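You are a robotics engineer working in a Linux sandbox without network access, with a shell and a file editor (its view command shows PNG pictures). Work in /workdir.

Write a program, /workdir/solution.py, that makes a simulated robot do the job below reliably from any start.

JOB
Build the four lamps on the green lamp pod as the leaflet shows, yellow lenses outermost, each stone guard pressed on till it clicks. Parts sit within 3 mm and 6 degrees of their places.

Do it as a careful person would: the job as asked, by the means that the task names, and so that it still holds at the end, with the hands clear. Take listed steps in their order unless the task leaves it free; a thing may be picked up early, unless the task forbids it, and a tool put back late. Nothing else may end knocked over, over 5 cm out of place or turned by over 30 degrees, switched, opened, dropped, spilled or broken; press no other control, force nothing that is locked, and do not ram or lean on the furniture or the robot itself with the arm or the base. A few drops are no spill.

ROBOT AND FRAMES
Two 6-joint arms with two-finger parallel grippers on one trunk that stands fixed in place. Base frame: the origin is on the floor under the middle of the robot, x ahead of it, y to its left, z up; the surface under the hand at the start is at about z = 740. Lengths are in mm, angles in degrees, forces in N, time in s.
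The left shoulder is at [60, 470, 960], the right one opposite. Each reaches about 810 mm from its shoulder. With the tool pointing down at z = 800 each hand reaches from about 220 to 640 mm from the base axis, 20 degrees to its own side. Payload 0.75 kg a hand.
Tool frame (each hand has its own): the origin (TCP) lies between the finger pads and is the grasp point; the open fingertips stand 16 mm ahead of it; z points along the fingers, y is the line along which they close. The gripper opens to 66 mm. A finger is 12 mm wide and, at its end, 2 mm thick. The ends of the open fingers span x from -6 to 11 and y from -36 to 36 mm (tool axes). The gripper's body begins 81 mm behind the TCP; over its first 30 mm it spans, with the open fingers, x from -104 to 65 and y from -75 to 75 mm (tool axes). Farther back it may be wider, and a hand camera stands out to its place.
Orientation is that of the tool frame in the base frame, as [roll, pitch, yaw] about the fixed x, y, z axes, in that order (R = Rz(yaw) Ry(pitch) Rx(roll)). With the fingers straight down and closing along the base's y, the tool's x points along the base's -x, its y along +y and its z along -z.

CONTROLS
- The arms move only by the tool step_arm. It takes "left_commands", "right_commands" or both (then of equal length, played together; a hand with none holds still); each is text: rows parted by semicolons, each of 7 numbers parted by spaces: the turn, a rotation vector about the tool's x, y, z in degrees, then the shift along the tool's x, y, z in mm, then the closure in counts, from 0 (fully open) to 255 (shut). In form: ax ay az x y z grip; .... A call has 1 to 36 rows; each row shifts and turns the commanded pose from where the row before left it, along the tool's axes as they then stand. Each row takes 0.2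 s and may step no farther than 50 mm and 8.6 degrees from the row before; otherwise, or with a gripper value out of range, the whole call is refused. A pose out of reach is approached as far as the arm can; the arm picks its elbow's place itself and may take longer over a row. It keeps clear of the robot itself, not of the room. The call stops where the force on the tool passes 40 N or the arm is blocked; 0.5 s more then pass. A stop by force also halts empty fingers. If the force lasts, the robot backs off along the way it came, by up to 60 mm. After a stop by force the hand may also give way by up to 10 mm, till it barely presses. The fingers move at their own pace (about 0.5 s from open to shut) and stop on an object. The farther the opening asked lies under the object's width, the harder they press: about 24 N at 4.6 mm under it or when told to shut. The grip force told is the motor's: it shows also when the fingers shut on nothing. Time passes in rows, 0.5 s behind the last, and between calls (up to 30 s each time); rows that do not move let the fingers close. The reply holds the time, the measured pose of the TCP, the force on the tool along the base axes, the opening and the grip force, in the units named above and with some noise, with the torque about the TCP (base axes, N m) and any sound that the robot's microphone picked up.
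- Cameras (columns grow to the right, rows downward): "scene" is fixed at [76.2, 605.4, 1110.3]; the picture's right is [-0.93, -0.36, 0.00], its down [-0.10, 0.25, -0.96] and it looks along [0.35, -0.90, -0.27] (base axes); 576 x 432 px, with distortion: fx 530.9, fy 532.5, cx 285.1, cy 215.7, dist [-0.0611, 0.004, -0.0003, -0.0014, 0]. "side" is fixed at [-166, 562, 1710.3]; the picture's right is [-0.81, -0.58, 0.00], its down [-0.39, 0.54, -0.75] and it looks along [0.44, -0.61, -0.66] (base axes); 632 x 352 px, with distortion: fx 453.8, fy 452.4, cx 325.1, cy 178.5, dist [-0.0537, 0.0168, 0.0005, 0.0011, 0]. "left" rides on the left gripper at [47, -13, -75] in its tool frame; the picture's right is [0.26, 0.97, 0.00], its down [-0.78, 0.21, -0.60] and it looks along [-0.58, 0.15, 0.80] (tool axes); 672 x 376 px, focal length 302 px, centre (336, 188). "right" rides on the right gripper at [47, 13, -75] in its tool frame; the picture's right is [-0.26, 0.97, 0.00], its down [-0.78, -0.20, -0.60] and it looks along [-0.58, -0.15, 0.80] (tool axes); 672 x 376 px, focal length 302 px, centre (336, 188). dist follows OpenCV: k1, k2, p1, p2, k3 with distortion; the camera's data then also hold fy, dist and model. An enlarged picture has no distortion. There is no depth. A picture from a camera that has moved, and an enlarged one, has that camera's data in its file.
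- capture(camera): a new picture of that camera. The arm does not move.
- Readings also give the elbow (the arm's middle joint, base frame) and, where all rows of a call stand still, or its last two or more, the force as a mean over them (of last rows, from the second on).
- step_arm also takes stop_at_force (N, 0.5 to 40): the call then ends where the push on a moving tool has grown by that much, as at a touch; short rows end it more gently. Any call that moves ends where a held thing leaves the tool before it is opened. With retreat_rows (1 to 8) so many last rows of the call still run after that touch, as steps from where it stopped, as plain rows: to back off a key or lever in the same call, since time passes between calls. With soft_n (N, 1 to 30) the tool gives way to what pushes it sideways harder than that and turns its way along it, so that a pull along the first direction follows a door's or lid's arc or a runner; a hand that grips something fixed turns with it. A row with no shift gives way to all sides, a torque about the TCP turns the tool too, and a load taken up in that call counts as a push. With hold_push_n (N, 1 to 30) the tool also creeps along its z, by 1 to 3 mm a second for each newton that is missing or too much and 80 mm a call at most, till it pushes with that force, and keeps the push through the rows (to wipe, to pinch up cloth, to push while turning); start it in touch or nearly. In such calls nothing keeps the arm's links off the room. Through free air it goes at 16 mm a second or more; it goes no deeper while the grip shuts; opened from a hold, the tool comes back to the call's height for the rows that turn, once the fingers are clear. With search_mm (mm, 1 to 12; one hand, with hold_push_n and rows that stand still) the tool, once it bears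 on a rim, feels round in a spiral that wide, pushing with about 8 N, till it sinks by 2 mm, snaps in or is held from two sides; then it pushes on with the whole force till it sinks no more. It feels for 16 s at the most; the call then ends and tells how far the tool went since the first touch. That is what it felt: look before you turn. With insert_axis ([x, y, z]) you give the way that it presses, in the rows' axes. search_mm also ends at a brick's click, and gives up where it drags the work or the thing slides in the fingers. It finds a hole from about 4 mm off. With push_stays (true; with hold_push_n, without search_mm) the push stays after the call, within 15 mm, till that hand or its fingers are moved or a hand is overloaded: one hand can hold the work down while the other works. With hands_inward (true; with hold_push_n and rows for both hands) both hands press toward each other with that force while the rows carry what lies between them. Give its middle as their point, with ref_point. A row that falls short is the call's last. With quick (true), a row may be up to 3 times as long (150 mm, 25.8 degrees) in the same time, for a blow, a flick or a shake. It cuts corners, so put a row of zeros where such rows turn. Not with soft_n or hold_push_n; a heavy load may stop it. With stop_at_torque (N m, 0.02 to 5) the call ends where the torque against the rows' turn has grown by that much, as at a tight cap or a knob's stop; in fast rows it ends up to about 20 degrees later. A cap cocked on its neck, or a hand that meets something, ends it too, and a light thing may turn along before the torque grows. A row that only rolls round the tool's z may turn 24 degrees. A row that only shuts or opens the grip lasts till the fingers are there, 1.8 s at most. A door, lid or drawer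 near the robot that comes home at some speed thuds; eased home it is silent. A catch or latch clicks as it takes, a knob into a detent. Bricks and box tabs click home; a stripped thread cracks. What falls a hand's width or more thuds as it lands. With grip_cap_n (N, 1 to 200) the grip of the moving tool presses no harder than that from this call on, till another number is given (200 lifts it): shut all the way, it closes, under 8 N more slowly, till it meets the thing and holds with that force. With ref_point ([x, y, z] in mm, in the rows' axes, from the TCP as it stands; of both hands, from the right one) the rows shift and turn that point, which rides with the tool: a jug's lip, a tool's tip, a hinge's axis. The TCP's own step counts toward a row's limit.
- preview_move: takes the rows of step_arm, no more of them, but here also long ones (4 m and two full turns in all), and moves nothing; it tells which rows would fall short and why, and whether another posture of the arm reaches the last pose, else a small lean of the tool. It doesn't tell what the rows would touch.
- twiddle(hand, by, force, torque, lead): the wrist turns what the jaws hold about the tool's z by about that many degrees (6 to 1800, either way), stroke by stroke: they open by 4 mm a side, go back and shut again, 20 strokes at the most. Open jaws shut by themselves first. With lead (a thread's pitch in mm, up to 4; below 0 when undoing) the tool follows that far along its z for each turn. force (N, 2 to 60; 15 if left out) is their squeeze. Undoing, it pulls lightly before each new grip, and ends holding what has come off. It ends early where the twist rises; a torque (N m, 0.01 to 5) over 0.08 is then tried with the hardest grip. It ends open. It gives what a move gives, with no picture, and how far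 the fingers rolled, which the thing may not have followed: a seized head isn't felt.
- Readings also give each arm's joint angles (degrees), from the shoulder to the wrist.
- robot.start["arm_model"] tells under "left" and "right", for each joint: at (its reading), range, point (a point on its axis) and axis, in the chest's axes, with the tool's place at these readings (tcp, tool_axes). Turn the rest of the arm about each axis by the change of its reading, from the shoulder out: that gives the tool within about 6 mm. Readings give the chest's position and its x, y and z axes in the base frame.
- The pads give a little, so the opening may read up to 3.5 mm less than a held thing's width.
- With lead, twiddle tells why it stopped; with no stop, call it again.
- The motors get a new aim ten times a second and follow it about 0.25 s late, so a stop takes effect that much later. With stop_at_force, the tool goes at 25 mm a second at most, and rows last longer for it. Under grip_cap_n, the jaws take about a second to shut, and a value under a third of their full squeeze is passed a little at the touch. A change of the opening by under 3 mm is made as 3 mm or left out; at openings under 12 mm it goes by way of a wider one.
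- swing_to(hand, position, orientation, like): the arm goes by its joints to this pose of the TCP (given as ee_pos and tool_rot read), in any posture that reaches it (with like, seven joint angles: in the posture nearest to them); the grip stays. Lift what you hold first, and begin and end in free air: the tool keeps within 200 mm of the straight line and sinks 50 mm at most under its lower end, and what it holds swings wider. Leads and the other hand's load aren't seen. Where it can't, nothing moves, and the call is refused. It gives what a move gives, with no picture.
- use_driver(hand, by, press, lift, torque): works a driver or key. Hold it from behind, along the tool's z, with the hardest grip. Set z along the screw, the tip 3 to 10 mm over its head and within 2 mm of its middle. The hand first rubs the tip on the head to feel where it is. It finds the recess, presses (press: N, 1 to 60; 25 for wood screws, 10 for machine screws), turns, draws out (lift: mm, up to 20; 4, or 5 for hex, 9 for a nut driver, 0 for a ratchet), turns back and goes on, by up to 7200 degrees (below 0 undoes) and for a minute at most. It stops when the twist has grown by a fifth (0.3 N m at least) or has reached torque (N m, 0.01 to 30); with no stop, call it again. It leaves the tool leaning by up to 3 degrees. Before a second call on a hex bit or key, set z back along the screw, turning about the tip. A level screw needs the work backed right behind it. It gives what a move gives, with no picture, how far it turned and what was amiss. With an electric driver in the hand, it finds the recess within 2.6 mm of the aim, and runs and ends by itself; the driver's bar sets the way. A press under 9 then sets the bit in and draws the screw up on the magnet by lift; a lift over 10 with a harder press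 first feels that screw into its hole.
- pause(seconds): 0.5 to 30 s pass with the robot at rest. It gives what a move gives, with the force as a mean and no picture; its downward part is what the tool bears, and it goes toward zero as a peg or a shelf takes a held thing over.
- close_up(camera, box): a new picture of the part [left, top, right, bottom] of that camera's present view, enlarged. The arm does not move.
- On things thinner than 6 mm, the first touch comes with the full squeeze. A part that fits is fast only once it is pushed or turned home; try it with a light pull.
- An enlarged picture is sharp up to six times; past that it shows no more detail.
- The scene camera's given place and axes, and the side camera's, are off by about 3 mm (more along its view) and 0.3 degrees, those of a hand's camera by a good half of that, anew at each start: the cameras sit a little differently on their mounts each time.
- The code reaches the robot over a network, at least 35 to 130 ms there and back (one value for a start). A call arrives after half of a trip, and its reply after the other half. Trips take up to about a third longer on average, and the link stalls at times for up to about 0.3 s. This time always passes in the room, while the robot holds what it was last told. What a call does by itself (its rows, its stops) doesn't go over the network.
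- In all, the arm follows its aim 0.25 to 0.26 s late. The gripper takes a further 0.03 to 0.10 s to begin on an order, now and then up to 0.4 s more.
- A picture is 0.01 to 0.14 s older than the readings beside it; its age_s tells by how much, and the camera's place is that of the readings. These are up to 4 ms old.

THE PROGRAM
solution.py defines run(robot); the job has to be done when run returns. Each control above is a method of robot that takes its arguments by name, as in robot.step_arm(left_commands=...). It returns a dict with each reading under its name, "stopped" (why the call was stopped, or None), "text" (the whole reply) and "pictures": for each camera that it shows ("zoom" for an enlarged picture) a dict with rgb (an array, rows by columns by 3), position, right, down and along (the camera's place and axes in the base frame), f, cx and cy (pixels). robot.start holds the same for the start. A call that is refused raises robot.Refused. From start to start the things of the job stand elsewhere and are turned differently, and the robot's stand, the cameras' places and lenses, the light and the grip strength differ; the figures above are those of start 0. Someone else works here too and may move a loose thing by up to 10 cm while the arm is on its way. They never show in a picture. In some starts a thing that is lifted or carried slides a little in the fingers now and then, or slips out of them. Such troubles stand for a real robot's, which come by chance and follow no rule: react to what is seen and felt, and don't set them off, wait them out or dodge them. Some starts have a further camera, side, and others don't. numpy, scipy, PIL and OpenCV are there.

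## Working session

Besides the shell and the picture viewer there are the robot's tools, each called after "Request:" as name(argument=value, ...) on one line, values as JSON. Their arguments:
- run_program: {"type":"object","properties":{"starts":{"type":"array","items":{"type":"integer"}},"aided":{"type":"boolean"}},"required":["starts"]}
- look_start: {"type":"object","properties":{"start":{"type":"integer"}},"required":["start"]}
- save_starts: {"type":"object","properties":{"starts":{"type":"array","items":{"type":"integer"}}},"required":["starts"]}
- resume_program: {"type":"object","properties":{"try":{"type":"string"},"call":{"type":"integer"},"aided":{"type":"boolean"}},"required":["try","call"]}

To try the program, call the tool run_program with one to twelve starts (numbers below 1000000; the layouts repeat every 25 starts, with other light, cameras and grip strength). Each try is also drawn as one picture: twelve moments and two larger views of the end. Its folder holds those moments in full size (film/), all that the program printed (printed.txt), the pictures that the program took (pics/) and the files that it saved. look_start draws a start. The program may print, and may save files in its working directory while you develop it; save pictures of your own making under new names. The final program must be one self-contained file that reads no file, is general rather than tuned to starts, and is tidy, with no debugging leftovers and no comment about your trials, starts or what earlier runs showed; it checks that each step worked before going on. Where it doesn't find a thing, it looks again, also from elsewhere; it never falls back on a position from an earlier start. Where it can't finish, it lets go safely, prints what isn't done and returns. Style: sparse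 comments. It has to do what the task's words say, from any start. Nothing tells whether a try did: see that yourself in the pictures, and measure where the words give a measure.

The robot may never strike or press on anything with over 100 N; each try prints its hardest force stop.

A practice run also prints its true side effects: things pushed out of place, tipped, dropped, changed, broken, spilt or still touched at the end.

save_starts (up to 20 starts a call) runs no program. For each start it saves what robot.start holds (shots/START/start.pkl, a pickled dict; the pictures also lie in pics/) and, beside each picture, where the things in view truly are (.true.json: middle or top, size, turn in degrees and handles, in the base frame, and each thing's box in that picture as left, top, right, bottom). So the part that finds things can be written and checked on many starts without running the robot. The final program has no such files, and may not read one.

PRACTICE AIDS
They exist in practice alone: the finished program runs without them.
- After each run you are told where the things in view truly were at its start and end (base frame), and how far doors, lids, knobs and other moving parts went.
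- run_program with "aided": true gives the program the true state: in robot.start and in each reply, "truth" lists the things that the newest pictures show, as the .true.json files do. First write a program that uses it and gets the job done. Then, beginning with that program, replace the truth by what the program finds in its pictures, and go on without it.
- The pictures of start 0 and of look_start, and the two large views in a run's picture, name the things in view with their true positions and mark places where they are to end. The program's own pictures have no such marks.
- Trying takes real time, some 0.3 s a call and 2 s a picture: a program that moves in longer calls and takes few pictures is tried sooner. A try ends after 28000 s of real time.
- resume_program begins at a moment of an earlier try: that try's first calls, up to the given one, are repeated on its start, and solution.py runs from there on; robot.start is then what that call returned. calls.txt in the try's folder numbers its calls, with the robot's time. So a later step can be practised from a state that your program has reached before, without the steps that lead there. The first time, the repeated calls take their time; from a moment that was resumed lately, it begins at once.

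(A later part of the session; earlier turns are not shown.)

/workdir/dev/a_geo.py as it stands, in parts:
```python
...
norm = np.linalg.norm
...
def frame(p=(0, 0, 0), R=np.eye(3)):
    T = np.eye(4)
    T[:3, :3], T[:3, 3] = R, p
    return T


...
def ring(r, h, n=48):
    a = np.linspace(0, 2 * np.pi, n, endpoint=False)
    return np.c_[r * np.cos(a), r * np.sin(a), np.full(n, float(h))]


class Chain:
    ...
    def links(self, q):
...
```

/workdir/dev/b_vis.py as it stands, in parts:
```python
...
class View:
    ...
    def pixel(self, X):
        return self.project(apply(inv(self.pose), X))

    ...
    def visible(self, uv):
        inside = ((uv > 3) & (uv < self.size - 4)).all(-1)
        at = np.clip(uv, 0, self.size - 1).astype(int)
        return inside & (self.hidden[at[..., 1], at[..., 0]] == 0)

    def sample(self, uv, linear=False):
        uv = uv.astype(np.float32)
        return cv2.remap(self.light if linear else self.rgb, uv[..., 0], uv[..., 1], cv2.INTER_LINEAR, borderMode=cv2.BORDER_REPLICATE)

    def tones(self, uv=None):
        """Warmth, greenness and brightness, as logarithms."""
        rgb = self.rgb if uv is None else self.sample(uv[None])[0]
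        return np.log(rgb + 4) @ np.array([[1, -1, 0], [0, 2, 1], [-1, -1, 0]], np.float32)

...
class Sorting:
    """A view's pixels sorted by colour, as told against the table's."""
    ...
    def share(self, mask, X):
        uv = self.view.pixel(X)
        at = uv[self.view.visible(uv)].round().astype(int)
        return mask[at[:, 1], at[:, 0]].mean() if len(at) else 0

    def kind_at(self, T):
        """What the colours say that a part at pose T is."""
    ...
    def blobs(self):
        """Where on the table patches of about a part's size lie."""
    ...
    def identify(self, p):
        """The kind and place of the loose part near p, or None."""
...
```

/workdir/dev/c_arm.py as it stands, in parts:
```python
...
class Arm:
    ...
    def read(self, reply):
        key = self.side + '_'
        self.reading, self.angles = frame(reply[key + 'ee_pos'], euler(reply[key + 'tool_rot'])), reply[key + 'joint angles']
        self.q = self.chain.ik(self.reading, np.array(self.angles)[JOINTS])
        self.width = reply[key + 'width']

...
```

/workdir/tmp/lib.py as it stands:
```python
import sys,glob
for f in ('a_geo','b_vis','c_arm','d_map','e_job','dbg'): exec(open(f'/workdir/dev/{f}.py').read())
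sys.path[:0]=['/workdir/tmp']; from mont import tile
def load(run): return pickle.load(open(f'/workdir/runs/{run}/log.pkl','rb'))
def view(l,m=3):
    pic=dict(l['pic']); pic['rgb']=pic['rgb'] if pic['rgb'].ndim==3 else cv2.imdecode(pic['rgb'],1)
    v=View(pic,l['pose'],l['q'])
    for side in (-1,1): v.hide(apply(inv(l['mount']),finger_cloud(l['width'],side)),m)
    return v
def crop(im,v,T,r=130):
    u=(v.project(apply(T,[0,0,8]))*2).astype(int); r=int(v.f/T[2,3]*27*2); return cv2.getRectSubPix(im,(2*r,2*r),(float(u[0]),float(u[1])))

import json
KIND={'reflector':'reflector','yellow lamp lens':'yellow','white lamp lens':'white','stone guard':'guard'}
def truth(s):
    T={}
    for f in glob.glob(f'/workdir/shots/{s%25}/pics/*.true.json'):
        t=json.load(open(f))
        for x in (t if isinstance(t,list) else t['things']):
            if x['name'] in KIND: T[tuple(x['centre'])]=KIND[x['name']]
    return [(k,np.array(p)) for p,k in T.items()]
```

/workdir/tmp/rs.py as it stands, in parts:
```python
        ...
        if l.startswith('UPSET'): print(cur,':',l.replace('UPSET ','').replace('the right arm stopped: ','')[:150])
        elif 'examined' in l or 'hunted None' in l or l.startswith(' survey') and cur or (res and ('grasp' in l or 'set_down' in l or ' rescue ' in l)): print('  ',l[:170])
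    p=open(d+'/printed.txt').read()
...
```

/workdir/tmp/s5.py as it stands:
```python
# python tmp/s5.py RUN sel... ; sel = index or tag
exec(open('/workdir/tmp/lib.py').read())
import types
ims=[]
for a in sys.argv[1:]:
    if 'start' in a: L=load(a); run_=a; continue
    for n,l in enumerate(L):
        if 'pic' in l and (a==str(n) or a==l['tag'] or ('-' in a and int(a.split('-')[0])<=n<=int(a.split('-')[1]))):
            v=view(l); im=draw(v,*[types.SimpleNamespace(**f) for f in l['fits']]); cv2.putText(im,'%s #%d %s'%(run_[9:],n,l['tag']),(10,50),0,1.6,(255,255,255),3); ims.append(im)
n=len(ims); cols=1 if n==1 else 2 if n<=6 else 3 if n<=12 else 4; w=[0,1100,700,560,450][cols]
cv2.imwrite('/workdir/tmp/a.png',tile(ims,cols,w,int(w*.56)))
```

```bash
cd /workdir && python tmp/rs.py 030 | grep -v "^    #\|grasped\|grasp at" | cut -c1-150 | sed 's/examined //; s/cover//; s/merit//' | head -100
```

```text
== 030_start1 snaps 4 pod moved [7, 18, 1] END call 607 t 1001
 : there is no place to look from call 13
white 2 : injected drop in place/travel call 168
    #47 3 [ 416 -327 758 ] -> OK [ 417 -336 747] tilt 180  0.99  2.10 true
    set_down [ 381 -349 767] turn 81 lean 50 tilt 87
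white 2 : injected drop in put_aside/set_down call 196
    #55 3 [ 364 -328 758 ] -> OK [ 361 -327 748 ] tilt 180  1.00  2.09 true
    set_down [ 381 -349 767] turn 81 lean 50 tilt 88
white 2 : injected drop in set_down/travel call 223
    #63 3 [ 367 -303 758 ] -> OK [ 367 -300 747] tilt 180  1.00  2.09 true [ 368 -298 746] 180
    set_down [ 381 -349 767] turn 81 lean 50 tilt 88
white 2 : injected drop in put_aside/set_down call 251
    #71 3 [ 361 -316 758 ] -> OK [ 360 -311 747] tilt 179  1.00  2.09 true
    set_down [ 381 -349 766] turn 81 lean 50 tilt 88
    #78 3 [ 376 -318 754 ] -> OK [ 375 -317 747] tilt 180  1.00  2.07 true
    set_down [ 381 -349 766] turn 81 lean 52 tilt 86
    #85 3 [ 371 -317 758 ] -> OK [ 373 -312 747] tilt 180  1.00  2.09 true [ 373 -310 746] 180
    set_down [ 381 -349 766] turn 81 lean 50 tilt 88
    #92 3 [ 372 -317 754 ] -> OK [ 370 -315 747] tilt 180  0.99  2.08 true
    set_down [ 381 -349 767] turn 81 lean 50 tilt 88
    #99 3 [ 371 -340 762 ] -> OK [ 369 -341 760] tilt 90  0.83  1.72 true [ 370 -339 757] 90
    set_down [ 381 -349 757] turn 81 lean 52 tilt 3
    #106 3 [ 380 -336 754 ] -> OK [ 379 -335 747] tilt 0  1.00  1.80 true [ 380 -334 746] 0
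== 030_start2 snaps 4 pod moved [15, 4, 5] END call 691 t 1004
 : there is no place to look from call 13
    hunted None
    hunted None
 : there is no place to look from call 57
 : there is no place to look from call 61
    #28 2 [443 142 762 ] -> no [442 143 768] tilt 107  0.29  1.18 true [373 18 746] 0
 : there is no place to look from call 65
    #30 2 [455 158 746 ] -> no [446 158 759] tilt 4  0.22  1.02 true [373 18 746] 0
 : there is no place to look from call 69
    #32 2 [435 166 762 ] -> no [440 153 763] tilt 90  0.30  1.02 true [373 18 746] 0
    hunted None
    #37 3 [217 -35 750 ] -> no [211 -33 742] tilt 0  0.55  1.35 true [222 -32 746] 0
    #40 3 [213 -59 762 ] -> no [213 -39 754] tilt 8  0.29  1.09 true [222 -32 746] 0
    hunted None
 : there is no place to look from call 89
 : stopped in row 7 (right hand): the arm was blocked (upper arm on something outside); the commanded pose is now the measured one call 90
    hunted None
    hunted None
reflector 0 : no reflector was found within reach call 168
    survey g(435,-378) g(349,-381) g(335,-168) g(283,-81) y(210,-29) r(201,67) w(428,73) w(460,10) y(359,21)
white 1 : injected drop in put_on_next/place call 300
    #90 3 [ 452 -197 766 ] -> OK [ 451 -189 775] tilt 33  0.94  1.66 true [ 460 -195 774] 31
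    set_down [ 286 -268 755] turn 0 lean -32 tilt 0
white 1 : injected drop in put_aside/set_down call 329
    #98 3 [ 273 -273 758 ] -> OK [ 275 -273 748] tilt 0  0.98  1.78 true [ 282 -276 746] 0
white 1 : injected drop in put_on_next/place call 361
    #108 3 [ 471 -207 766 ] -> OK [ 469 -202 774] tilt 28  0.89  1.61 true [ 479 -209 773] 27
    set_down [ 286 -268 755] turn 0 lean -28 tilt 1
    #115 3 [ 277 -270 754 ] -> OK [ 279 -271 748] tilt 0  0.97  1.77 true [ 287 -274 746] 0
yellow 0 : injected drop in put_on_next/place call 439
    #128 3 [ 459 -316 762 ] -> OK [ 457 -324 748] tilt 179  0.95  2.12 true
yellow 0 : the grip on the yellow lens missed call 463
    #136 3 [ 379 -334 754 ] -> OK [ 372 -333 748] tilt 180  0.99  2.15 true [ 379 -340 746] 180
    set_down [ 264 -239 767] turn 81 lean 50 tilt 88
    #143 3 [ 253 -239 762 ] -> OK [ 257 -235 759] tilt 90  0.87  1.84 true [ 264 -237 758] 90
    set_down [ 264 -239 763] turn 81 lean 52 tilt 31
    #150 3 [ 264 -239 754 ] -> OK [ 262 -238 747] tilt 0  0.99  1.79 true [ 270 -240 746] 0
== 030_start4 snaps 4 pod moved [7, 12, 0] END call 691 t 1043
white 2 : injected drop in put_on_next/place call 167
    #43 3 [ 523 -148 770 ] -> OK [ 521 -142 774 ] tilt 30  0.92  1.64 true [ 524 -144 773] 29
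    set_down [298 -49 755] turn 39 lean -30 tilt 1
    #50 3 [297 -58 754 ] -> OK [298 -57 747] tilt 0  0.97  1.77 true [301 -57 746] 0
white 2 : injected drop in put_on_next/place call 222
    #59 3 [ 505 -146 762 ] -> OK [ 507 -140 773] tilt 29  0.90  1.62 true [ 509 -143 773] 29
    set_down [298 -49 755] turn 39 lean -28 tilt 1
    #66 3 [294 -61 754 ] -> OK [295 -62 747 ] tilt 0  0.97  1.77 true [298 -62 746] 0
guard 3 : injected drop in place/travel call 344
    #88 3 [458 -66 762 ] -> OK [450 -55 749] tilt 1  0.89  2.38 true [452 -57 750] 0
guard 3 : the stone guard is not where it was call 368
    hunted None
    survey g(300,-414) g(372,-301) g(448,-56)
    #107 3 [ 485 -211 746 ] -> no [ 475 -225 758] tilt 30  0.13  0.92 true [ 374 -303 750] 0
    hunted None
    hunted None
guard 3 : there is no place to look from call 412
guard 3 : there is no place to look from call 416
    #115 2 [461 150 754 ] -> no [460 143 765] tilt 87  0.25  1.47 true [452 -57 750] 0
    hunted None
    #120 3 [187 -95 762 ] -> no [186 -79 762 ] tilt 83  0.41  1.66 true [ 269 -329 761] 90
    hunted None
    #126 3 [ 267 -329 762 ] -> OK [ 269 -328 761] tilt 91  0.84  2.34 true [ 269 -329 761] 90
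    set_down [ 326 -150 768] turn 0 lean -40 tilt 43
    #133 3 [ 320 -154 758 ] -> OK [ 322 -153 750] tilt 0  0.95  2.43 true [ 324 -154 750] 0
guard 2 : injected drop in put_on_next/place call 514
    #147 3 [ 423 -124 750 ] -> OK [ 416 -134 750] tilt 179  0.91  2.08 true [ 418 -135 750] 180
    set_down [ 324 -163 772] turn 81 lean 52 tilt 87
    #154 3 [ 315 -164 758 ] -> OK [ 319 -160 761 ] tilt 90  0.89  2.45 true [ 321 -161 761] 90
    set_down [ 324 -163 763] turn 81 lean 52 tilt 10
    #161 3 [ 321 -156 758 ] -> OK [ 320 -155 750] tilt 0  0.89  2.26 true [ 322 -156 750] 0
== 030_start12 snaps 0 pod moved [4, 7, 0] END call 346 t 597
white 2 : injected drop in place/travel call 168
white 2 : there is no place to look from call 178
    #43 3 [ 652 -149 762 ] -> OK [ 652 -149 773] tilt 24  0.96  1.68 true [ 654 -154 772] 24
    set_down [ 441 -113 757] turn -0 lean 6 tilt 1
    #50 3 [ 438 -111 754 ] -> OK [ 442 -112 747] tilt 0  1.00  1.80 true [ 443 -116 746] 0
yellow 0 : there is no place to look from call 270
```

```bash
cd /workdir && head -32 runs/030_start2/log.txt | cut -c1-200; echo; sed -n '/PUT yellow 0/,$p' runs/030_start12/log.txt | cut -c1-200 | head -30; echo; grep -n -B8 -A4 "is not where it was" runs/030_start4/log.txt | cut -c1-180;  grep -B6 -A6 "yellow lens missed" runs/030_start2/log.txt | cut -c1-180
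```

```text
   #0 spot_pod [ 299.3 -201.7 1050.1] tilt 172.1 cov 0.99 1.00
   #2 see_pod [ 484.8 -172.2  765.9] tilt 4.6 cov 0.93 1.00
   #3 see_pod [ 453.9 -158.7  760. ] tilt 0.6 cov 0.97 0.99
   #4 see_pod [ 449.5 -156.6  761.6] tilt 0.2 cov 0.94 0.86
   #5 see_pod [ 451.9 -153.4  760.5] tilt 0.5 cov 0.96 0.83
UPSET there is no place to look from call 13
   #6 see_pod [ 452.2 -155.2  759.7] tilt 0.3 cov 0.97 0.92
   #7 see_pod [ 452.5 -152.8  761. ] tilt 0.3 cov 0.98 0.89
 calibrated right [ 0.   0.5 -0.5  3.3  1.6 -1.6] 6 [ 455.5 -153.7  760.     0.     0.     0.5]
 survey r(203,72) g(438,-375) r(380,-313) g(348,-383) g(336,-167) r(320,-251) g(284,-81) w(428,73) w(460,10) r(318,81) y(359,21)
   #13 see_pod [ 455.3 -153.6  760.2] tilt 0.4 cov 0.94 0.88
 survey g(337,-168) r(201,71) w(460,11) g(436,-377) r(382,-311) g(350,-379) r(325,-247) g(286,-77) w(429,72) r(319,80) y(361,20)
  HUNT yellow [ 425.3 -153.6  760. ] #20 call 41
  hunted None
  HUNT yellow [ 425.3 -383.6  760. ] #23 call 47
  hunted None
  HUNT yellow [425.3  76.4 760. ] #26 call 53
UPSET there is no place to look from call 57
UPSET there is no place to look from call 61
   examined #28 2 [443.3 142.4 762. ] -> no [442.1 143.4 768.8] tilt 107 cover 0.29 merit 1.18 true [373.  18. 746.] 0
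UPSET there is no place to look from call 65
   examined #30 2 [455.3 158.4 746. ] -> no [446.8 158.1 759.8] tilt 4 cover 0.22 merit 1.02 true [373.  18. 746.] 0
UPSET there is no place to look from call 69
   examined #32 2 [435.3 166.4 762. ] -> no [440.3 153.1 763.1] tilt 90 cover 0.30 merit 1.02 true [373.  18. 746.] 0
  hunted None
  HUNT yellow [ 235.3 -153.6  760. ] #34 call 69
   examined #37 3 [217.3 -35.6 750. ] -> no [211.7 -33.3 742.8] tilt 0 cover 0.55 merit 1.35 true [222. -32. 746.] 0
   examined #40 3 [213.3 -59.6 762. ] -> no [213.7 -39.2 754.2] tilt 8 cover 0.29 merit 1.09 true [222. -32. 746.] 0
  hunted None
  HUNT yellow [ 235.3 -383.6  760. ] #43 call 87
UPSET there is no place to look from call 89
   !! call 90 ['travel'] {'stopped': 'stopped in row 7 (right hand): the arm was blocked (upper arm on something outside); the commanded pose is now the measured one', 'the right upper arm leant on so

PUT yellow 0 call 255 pod [ 669.2 -147.8   -0.1] t 335
   #61 spot_pod [ 303.4  130.7 1043.9] tilt 173.1 cov 0.99 1.00
   #63 see_pod [ 648.1 -164.1  748.4] tilt 2.1 cov 0.78 1.00
   #64 see_pod [ 680.3 -139.6  762.7] tilt 0.9 cov 0.78 1.00
   #65 see_pod [ 667.6 -149.2  761.6] tilt 0.5 cov 0.80 1.00
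   #66 see_pod [ 671.7 -146.9  763. ] tilt 0.1 cov 0.79 1.00
   #67 see_pod [ 671.5 -147.6  759.8] tilt 0.2 cov 0.78 1.00
   #68 see_pod [ 669.7 -147.6  760.2] tilt 0.3 cov 0.78 1.00
UPSET there is no place to look from call 270
 calibrated left [ 1.  -0.3  0.3 -3.3 -0.1  2.5] 6 [ 669.2 -147.8  760.     0.     0.    -0.1]
  pick left yellow [602.9  47.7 737.8] turn 30 lean 36
   #69 pick yellow [621.1  29.3 744. ] tilt 0.0 cov 0.01 0.84
UPSET the yellow lens is not where it was call 272
   #70 see_pod [ 670.  -148.1  758.9] tilt 1.3 cov 0.79 0.97
  HUNT yellow [602.9  47.7 737.8] #71 call 277
UPSET there is no place to look from call 281
UPSET there is no place to look from call 285
   examined #73 2 [624.9   5.7 746. ] -> OK [622.2  -0.3 745.2] tilt 0 cover 0.97 merit 1.77 true [624.  -5. 746.] 0
  hunted (array([622.2,  -0.3, 739.2]), 'tilt 0')
  RESCUE yellow call 285
UPSET the stray yellow lens is out of reach call 285
   #75 see_pod [ 670.1 -148.1  758.4] tilt 1.4 cov 0.79 0.98
  HUNT yellow [622.2  -0.3 739.2] #76 call 287
UPSET there is no place to look from call 291
UPSET there is no place to look from call 295
   examined #78 2 [624.2   1.7 750. ] -> OK [622.   -0.2 745.2] tilt 0 cover 0.99 merit 1.79 true [624.  -5. 746.] 0
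  hunted (array([622. ,  -0.2, 739.2]), 'tilt 0')
  RESCUE yellow call 295
UPSET the stray yellow lens is out of reach call 295
   #80 see_pod [ 670.7 -147.8  760. ] tilt 1.3 cov 0.79 0.97

212-  HUNT guard [508.9 -96.7 797.5] #85 call 350
213-   examined #88 3 [458.9 -66.7 762. ] -> OK [450.  -55.6 749.6] tilt 1 cover 0.89 merit 2.38 true [452. -57. 750.] 0
214-  hunted (array([449.9, -55.6, 739.1]), 'tilt 1')
215-PUT guard 3 call 362 pod [ 518.  -149.5    0.6] t 460
216-   #91 see_pod [ 517.9 -149.3  759.6] tilt 0.9 cov 0.83 0.89
217-   #92 aim_at yellow [517.5 -68.1 765.6] tilt 0.2 cov 0.99 1.00
218-  pick right guard [ 404.4 -133.7  739.1] turn 0 lean 4
219-   #93 pick guard [ 386.4 -151.7  733.1] tilt 0.0 cov 0.00 0.70
220:UPSET the stone guard is not where it was call 368
221-   #94 see_pod [ 517.9 -149.4  759.9] tilt 0.8 cov 0.83 0.89
222-  HUNT guard [ 404.4 -133.7  739.1] #95 call 372
223-  hunted None
224- survey g(300,-414) g(372,-301) g(448,-56)
  HUNT yellow [ 465.7 -246.9  788.1] #125 call 445
   examined #128 3 [ 459.7 -316.9  762. ] -> OK [ 457.8 -324.5  748.1] tilt 179 cover 0.95 merit 2.12 true
  hunted (array([ 457.7, -324.5,  754.1]), 'tilt 179')
  RESCUE yellow call 457
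   #131 rescue yellow [ 459.2 -325.9  754.6] tilt 179.2 cov 0.97 1.00
   grasp at [ 455.8 -316.7  755.1] turn 89 lean -42
UPSET the grip on the yellow lens missed call 463
   #132 see_pod [ 465.2 -153.9  759.4] tilt 1.1 cov 0.87 0.88
  HUNT yellow [ 457.7 -324.5  754.1] #133 call 467
   examined #136 3 [ 379.7 -334.5  754. ] -> OK [ 372.7 -333.9  748.9] tilt 180 cover 0.99 merit 2.15 true [ 379. -340.  746.] 180
  hunted (array([ 372.7, -333.9,  754.9]), 'tilt 180')
  RESCUE yellow call 479
   #139 rescue yellow [ 373.9 -335.   754.9] tilt 179.0 cov 0.98 1.00
```

```bash
cd /workdir && python tmp/s5.py 030_start2 8-21
```

```text
(no output)
```

View /workdir/tmp/a.png

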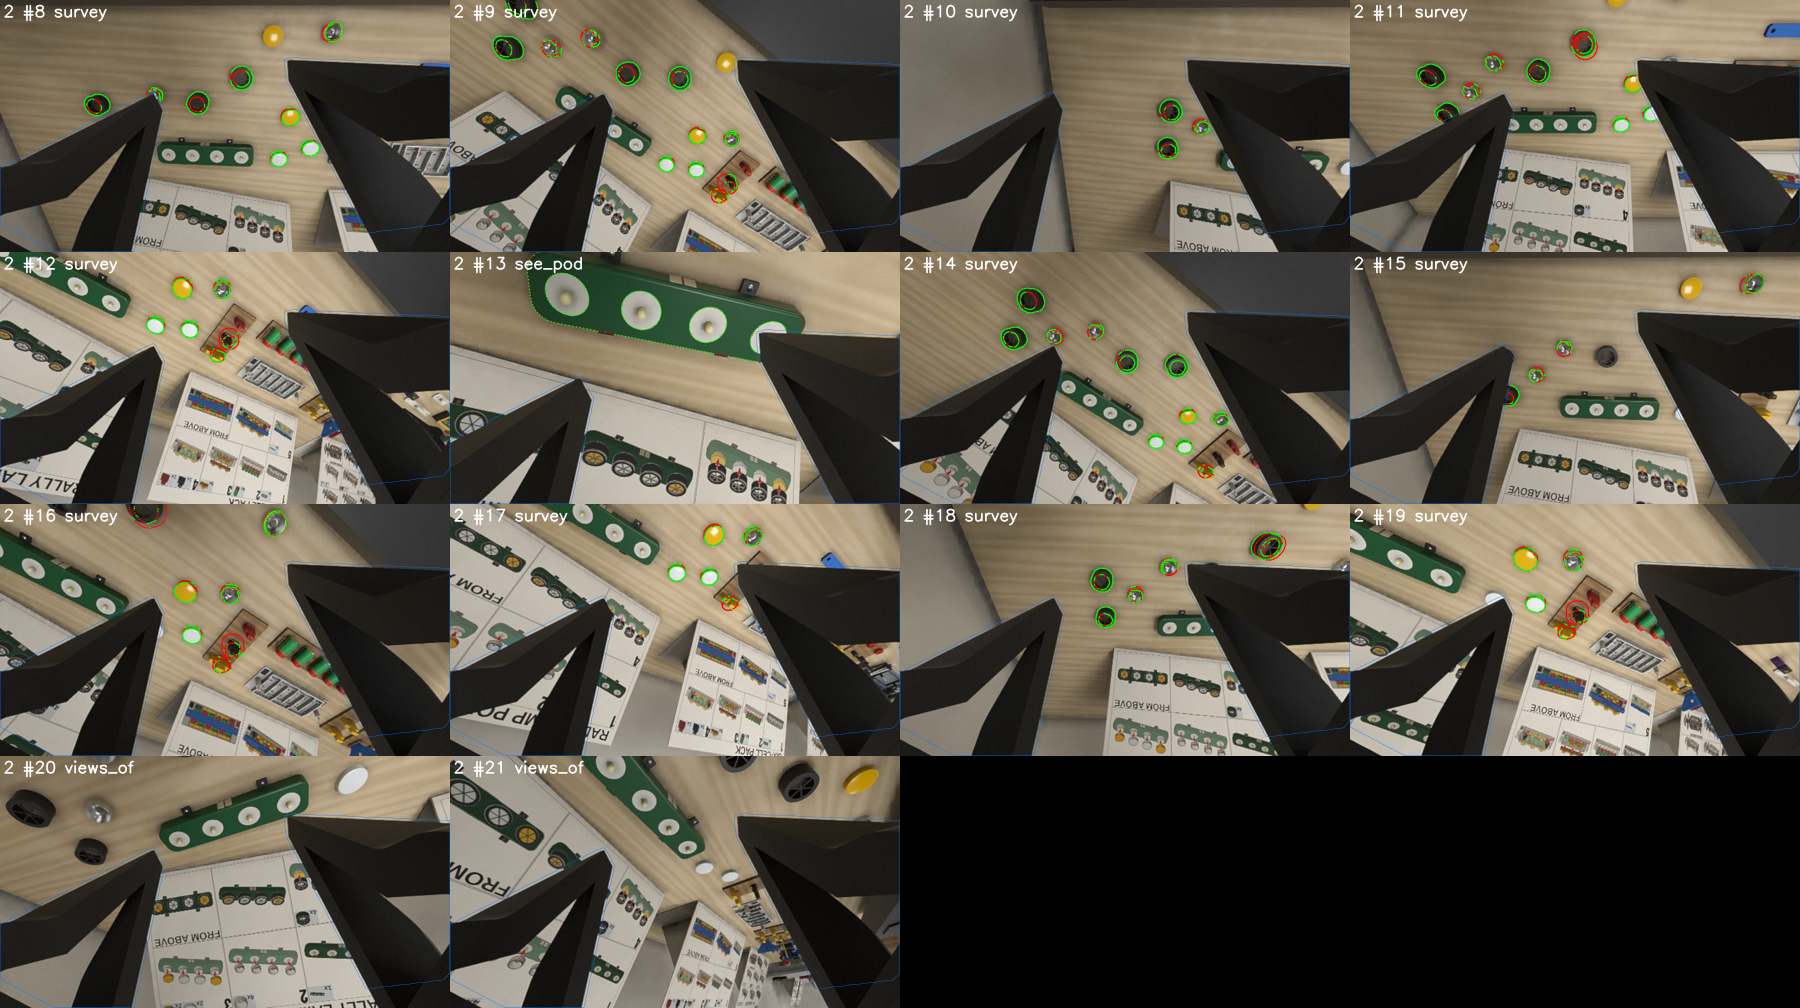

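```bash
cd /workdir && grep "call 90" runs/030_start2/log.txt | head -1; grep -n "^90\b\|^89\b\|^ *90\b" runs/030_start2/calls.txt | cut -c1-300; sed -n '/PUT reflector 0/,/PUT yellow 3/p' runs/030_start2/log.txt | cut -c1-170 | head -24; cat > tmp/y1.py <<'E'
exec(open('/workdir/tmp/lib.py').read())
L=load('030_start2')
for n in (8,9,15,34,35,36,37,38,39):
    l=L[n]; v=view(l); s=Sorting(v,l['wood']); p=np.array([211,-31,740.])
    top=p+np.vstack([ring(r,11,24) for r in (3,6,9,12)]); uv=v.pixel(top)
    if not v.visible(uv).any(): print(n,'hidden'); continue
    t=np.median(v.tones(uv),0); w=np.median(v.tones(v.pixel(p+ring(35,0))),0)
    like=(abs(v.tones()[...,:2]-l['wood'])<[.13,.1]).all(2)&(v.hidden==0)&(v.rgb[...,1]>50)
    print(n,'lens',t.round(2).tolist(),'around',w.round(2).tolist(),'ref',np.median(v.tones()[like],0).round(2).tolist(),'rgb',np.median(v.sample(uv[None])[0],0),'amber %.2f'%s.share(s.amber,top),s.kind_at(frame(p)),[b[:2].round() for b in s.blobs() if norm(b-p)<25],s.identify(p))
E
python tmp/y1.py; python tmp/s5.py 030_start2 8 15 37-39 43
```

```text
   !! call 90 ['travel'] {'stopped': 'stopped in row 7 (right hand): the arm was blocked (upper arm on something outside); the commanded pose is now the measured one', 'the right upper arm leant on something, up to 27 N': '', 'stopped in row 7 (right hand)': 'the arm was blocked (upper arm on something outside); the commanded pose is now the measured one'}
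89:89 215.1 s close_up
90:90 217.1 s step_arm
PUT reflector 0 call 168 pod [ 456.4 -153.4    0.5] t 204
UPSET no reflector was found within reach call 168
   #59 see_pod [ 454.6 -153.1  761.5] tilt 0.3 cov 0.90 0.88
 survey g(435,-378) g(349,-381) g(335,-168) g(283,-81) y(210,-29) r(201,67) w(428,73) w(460,10) y(359,21)
PUT reflector 0 call 188 pod [ 454.6 -153.1    0.7] t 223
  pick right reflector [201.3  67.6 740.9] turn -60 lean -16
   #68 pick reflector [202.7  68.6 734.1] tilt 0.0 cov 0.68 1.00
   grasp at [208.6  70.2 751.6] turn -59 lean -16
   grasped 28.80 [ 0.5 -0.  -0.4 -0.1 -0.1  0.1] level -16
  set_down [302.8  -8.4 757.9] turn 0 lean -16 tilt 0
   #69 aim_at socket [ 457.1 -234.3  761. ] tilt 0.1 cov 1.00 1.00
  pick right reflector [300.  -13.7 740. ] turn 0 lean 4
   #70 pick reflector [299.6 -13.2 736.9] tilt 1.1 cov 0.92 1.00
   grasp at [300.6 -11.3 755.1] turn -0 lean 4
   grasped 28.80 [-2.2 -0.   0.   0.2  0.5  0.3] level 5
  place turn 0 [ 457.1 -234.3  761. ] pod [ 456.2 -153.4]
       place [-4.8 -2.7 22.8] [-8.6 -1.6  1.7] 28.80 0
   held moved [ 0.6 -0.   0.7  0.1 -0.6 -0. ] #71 [29. 43. 42. 73. 73. 61. 38. 41. 17.]
   #71 place [ 456.4 -153.7  760.3] tilt 0.3 cov 0.97 0.23
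       place [-3.2 -1.5 17.5] [-8.9 -0.5  2.5] 28.80 0
       place [-2.6  0.5 12.7] [-7.9  0.3  2.4] 28.80 0
       place [-0.2  0.6 10.3] [-7.8 -0.5  3.5] 28.80 0
       place [-0.1  0.5  8.6] [-7.4  0.3  3. ] 28.80 0
       lower [1.2 0.4 6.6] [-3.3 -0.5  3.8] 28.80 0
8 lens [1.2300000190734863, 0.7799999713897705, 5.099999904632568] around [0.28999999165534973, 0.09000000357627869, 5.039999961853027] ref [0.3400000035762787, 0.10999999940395355, 4.800000190734863] rgb [201.6 160.3  56. ] amber 0.62 None [array([211., -30.])] None
9 lens [1.090000033378601, 0.6600000262260437, 5.130000114440918] around [0.2800000011920929, 0.09000000357627869, 5.03000020980835] ref [0.33000001311302185, 0.10999999940395355, 4.920000076293945] rgb [205.7 164.6  66.2] amber 0.62 None [array([212., -32.])] None
15 lens [1.0800000429153442, 0.6499999761581421, 5.159999847412109] around [0.28999999165534973, 0.09000000357627869, 5.090000152587891] ref [0.3400000035762787, 0.10999999940395355, 4.849999904632568] rgb [212.1 170.6  69.3] amber 0.62 None [array([212., -30.])] None
34 lens [0.009999999776482582, -0.009999999776482582, 4.269999980926514] around [0.009999999776482582, -0.009999999776482582, 4.320000171661377] ref [0.33000001311302185, 0.10999999940395355, 5.050000190734863] rgb [68.4 67.7 67.2] amber 0.19 guard [] None
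35 lens [1.899999976158142, 1.409999966621399, 5.199999809265137] around [0.3100000023841858, 0.10000000149011612, 5.150000095367432] ref [0.3100000023841858, 0.10000000149011612, 5.099999904632568] rgb [225.3 176.4  30.4] amber 0.99 yellow [array([212., -36.])] ('yellow', array([211.7, -30. , 738. ]))
36 lens [0.8799999952316284, 0.4699999988079071, 5.050000190734863] around [0.27000001072883606, 0.07999999821186066, 5.0] ref [0.33000001311302185, 0.10000000149011612, 4.920000076293945] rgb [195.3 152.3  30.7] amber 0.56 None [array([219., -35.])] None
37 lens [0.009999999776482582, -0.019999999552965164, 4.090000152587891] around [0.009999999776482582, -0.009999999776482582, 4.099999904632568] ref [0.3100000023841858, 0.10000000149011612, 5.099999904632568] rgb [56.6 55.9 56.3] amber 0.00 guard [] None
38 lens [1.909999966621399, 1.4299999475479126, 5.139999866485596] around [0.30000001192092896, 0.09000000357627869, 5.099999904632568] ref [0.3100000023841858, 0.09000000357627869, 5.079999923706055] rgb [213.1 166.4  27.8] amber 0.93 yellow [array([213., -39.])] ('yellow', array([212.4, -33. , 737.4]))
39 lens [1.8700000047683716, 1.350000023841858, 4.829999923706055] around [0.33000001311302185, 0.10000000149011612, 4.820000171661377] ref [0.33000001311302185, 0.10000000149011612, 4.75] rgb [158.2 121.4  20.7] amber 0.80 yellow [array([212., -34.])] ('yellow', array([212.1, -32.7, 738. ]))
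```

View /workdir/tmp/a.png

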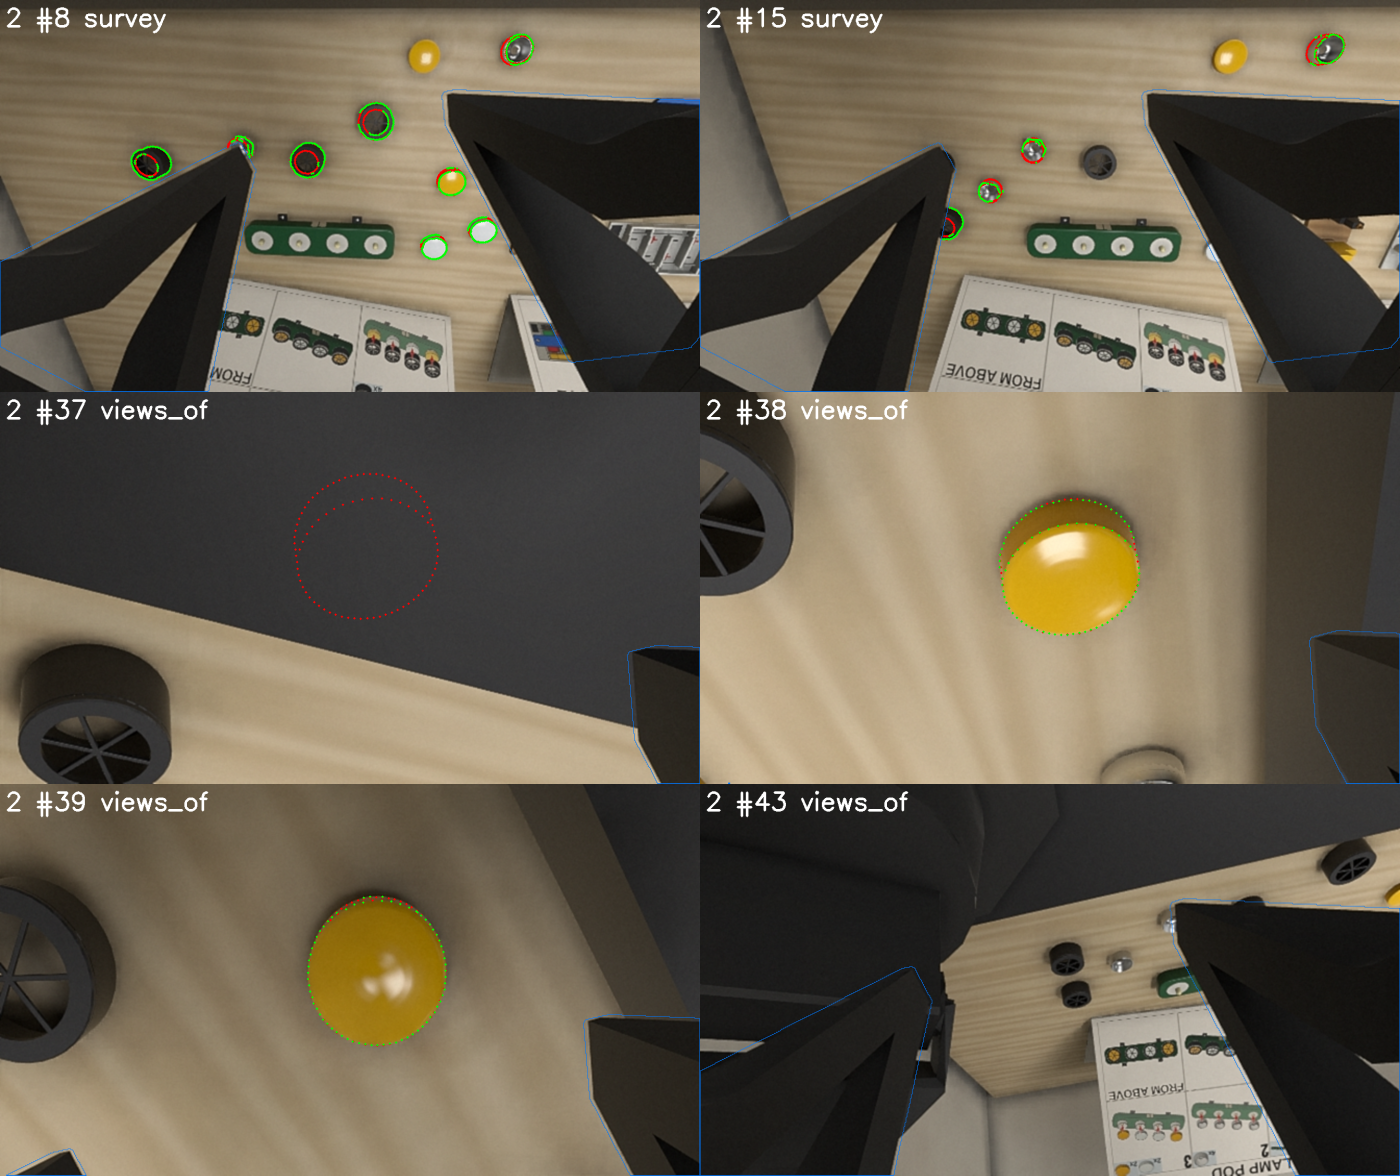

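```bash
cd /workdir && cat > tmp/q1.py <<'E'
exec(open('/workdir/tmp/lib.py').read())
import collections
st=pickle.load(open('/workdir/shots/2/start.pkl','rb'))
ch=Chain(st['arm_model']['right'],np.array(st['chest position'])); print(ch.range.T, ch.points)
D=collections.defaultdict(list)
for d in sorted(glob.glob('/workdir/runs/02[4589]_start*/log.pkl')+glob.glob('/workdir/runs/030_start*/log.pkl')):
    run=d.split('/')[-2]
    for n,l in enumerate(load(run)):
        if 'q' in l and l.get('side','right')=='right': D[l['tag']].append(np.r_[l['q'],norm((l['pose'][:3,3]-ch.points[1])[:2])])
for k,v in D.items():
    v=np.array(v); print(k,len(v),'min',v.min(0),'max',v.max(0),'q1 pct',np.percentile(v[:,1],[1,5,20]))
L=load('030_start2')
for n in (34,37,43,44): print(n,L[n]['q'],L[n]['pose'][:3,3],ch.links(L[n]['q'])[2][2])
E
python tmp/q1.py
```

```text
[[-175. -104.    2. -175. -105. -175.]
 [ 175.   70.  178.  175.  126.  175.]] [[  60.1 -470.   912.2]
 [  60.1 -470.   960.2]
 [ 113.  -407.3 1254.8]
 [ 241.6 -255.1 1272. ]
 [ 305.9 -179.  1280.6]
 [ 304.5 -180.8 1175.9]]
spot_pod 114 min [ 22.  -24.5  64.9   0.3  76.3 -28.4 184.7] max [ 54.2  19.9 115.9   5.6  96.   53.6 441.7] q1 pct [-24.5 -24.4  -1.6]
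see_pod 363 min [ 22.  -24.5   9.9 -21.8  17.1 -37.5 184.7] max [ 54.2  64.8 115.9  15.6 117.9  64.9 598. ] q1 pct [-24.5  -1.4  12.5]
survey 377 min [ -3.8 -31.6  11.1 -11.8  68.8 -29.9 150.7] max [ 72.5  56.3 133.   17.2 121.8  85.6 546.3] q1 pct [-24.2 -23.4  -2.3]
pick 289 min [ -6.1  -0.8  26.3  -6.3  23.2 -96.3 179.1] max [ 69.2  67.9 144.5  49.5  97.8  55.4 582.2] q1 pct [ 4.   7.7 20.1]
see_held 356 min [ 17.7  21.8  39.   -5.7  17.6  -5.7 386.6] max [ 50.4  63.7 111.6   3.2 102.1   3.8 623.9] q1 pct [25.2 28.8 34.7]
inspect 181 min [ 21.1  18.2  28.3  -4.   31.9  -5.1 364.9] max [ 44.1  59.5 113.2   3.   70.7   2.6 591.3] q1 pct [19.6 22.  31.4]
aim_at 212 min [ 21.2  24.6  38.8  -6.5  19.7  -8.3 394.7] max [ 45.7  64.6 109.1   2.9  93.1   3.1 629.3] q1 pct [24.8 29.1 34.6]
views_of 864 min [-11.6 -40.6  13.7 -39.4  22.1 -78.7 121.7] max [148.4  66.  156.8  31.9 120.8 146.  603.7] q1 pct [-28.7 -13.6   3.3]
rescue 97 min [   4.6   -2.5   45.8  -45.4   36.  -129.6  231. ] max [ 72.6  61.8 143.1  47.3 111.2 129.6 594.8] q1 pct [ 9.3 30.  40.6]
check 84 min [ 21.2  20.7  27.2  -4.2  32.1  -4.3 385.3] max [ 45.1  58.9 109.3   2.9  71.8   2.1 590.4] q1 pct [21.6 22.5 28.8]
34 [ 86.4  -8.2 127.7 -26.5  54.1  84.2] [  75.7 -178.5  989.2] [  61.1 -453.8 1265.6]
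37 [ 86.4   7.4 122.  -36.3  35.4  73.8] [  85.1 -120.   931.2] [  66.1 -372.7 1250.1]
43 [148.4 -38.9 140.1 -20.2 100.7 146. ] [ -52.  -373.7 1047.1] [ 181.1 -544.4 1231. ]
44 [ 86.8  27.2  78.9 -22.6  63.8  67.8] [ 83.6  18.9 985.5] [  70.8 -280.1 1199.6]
```

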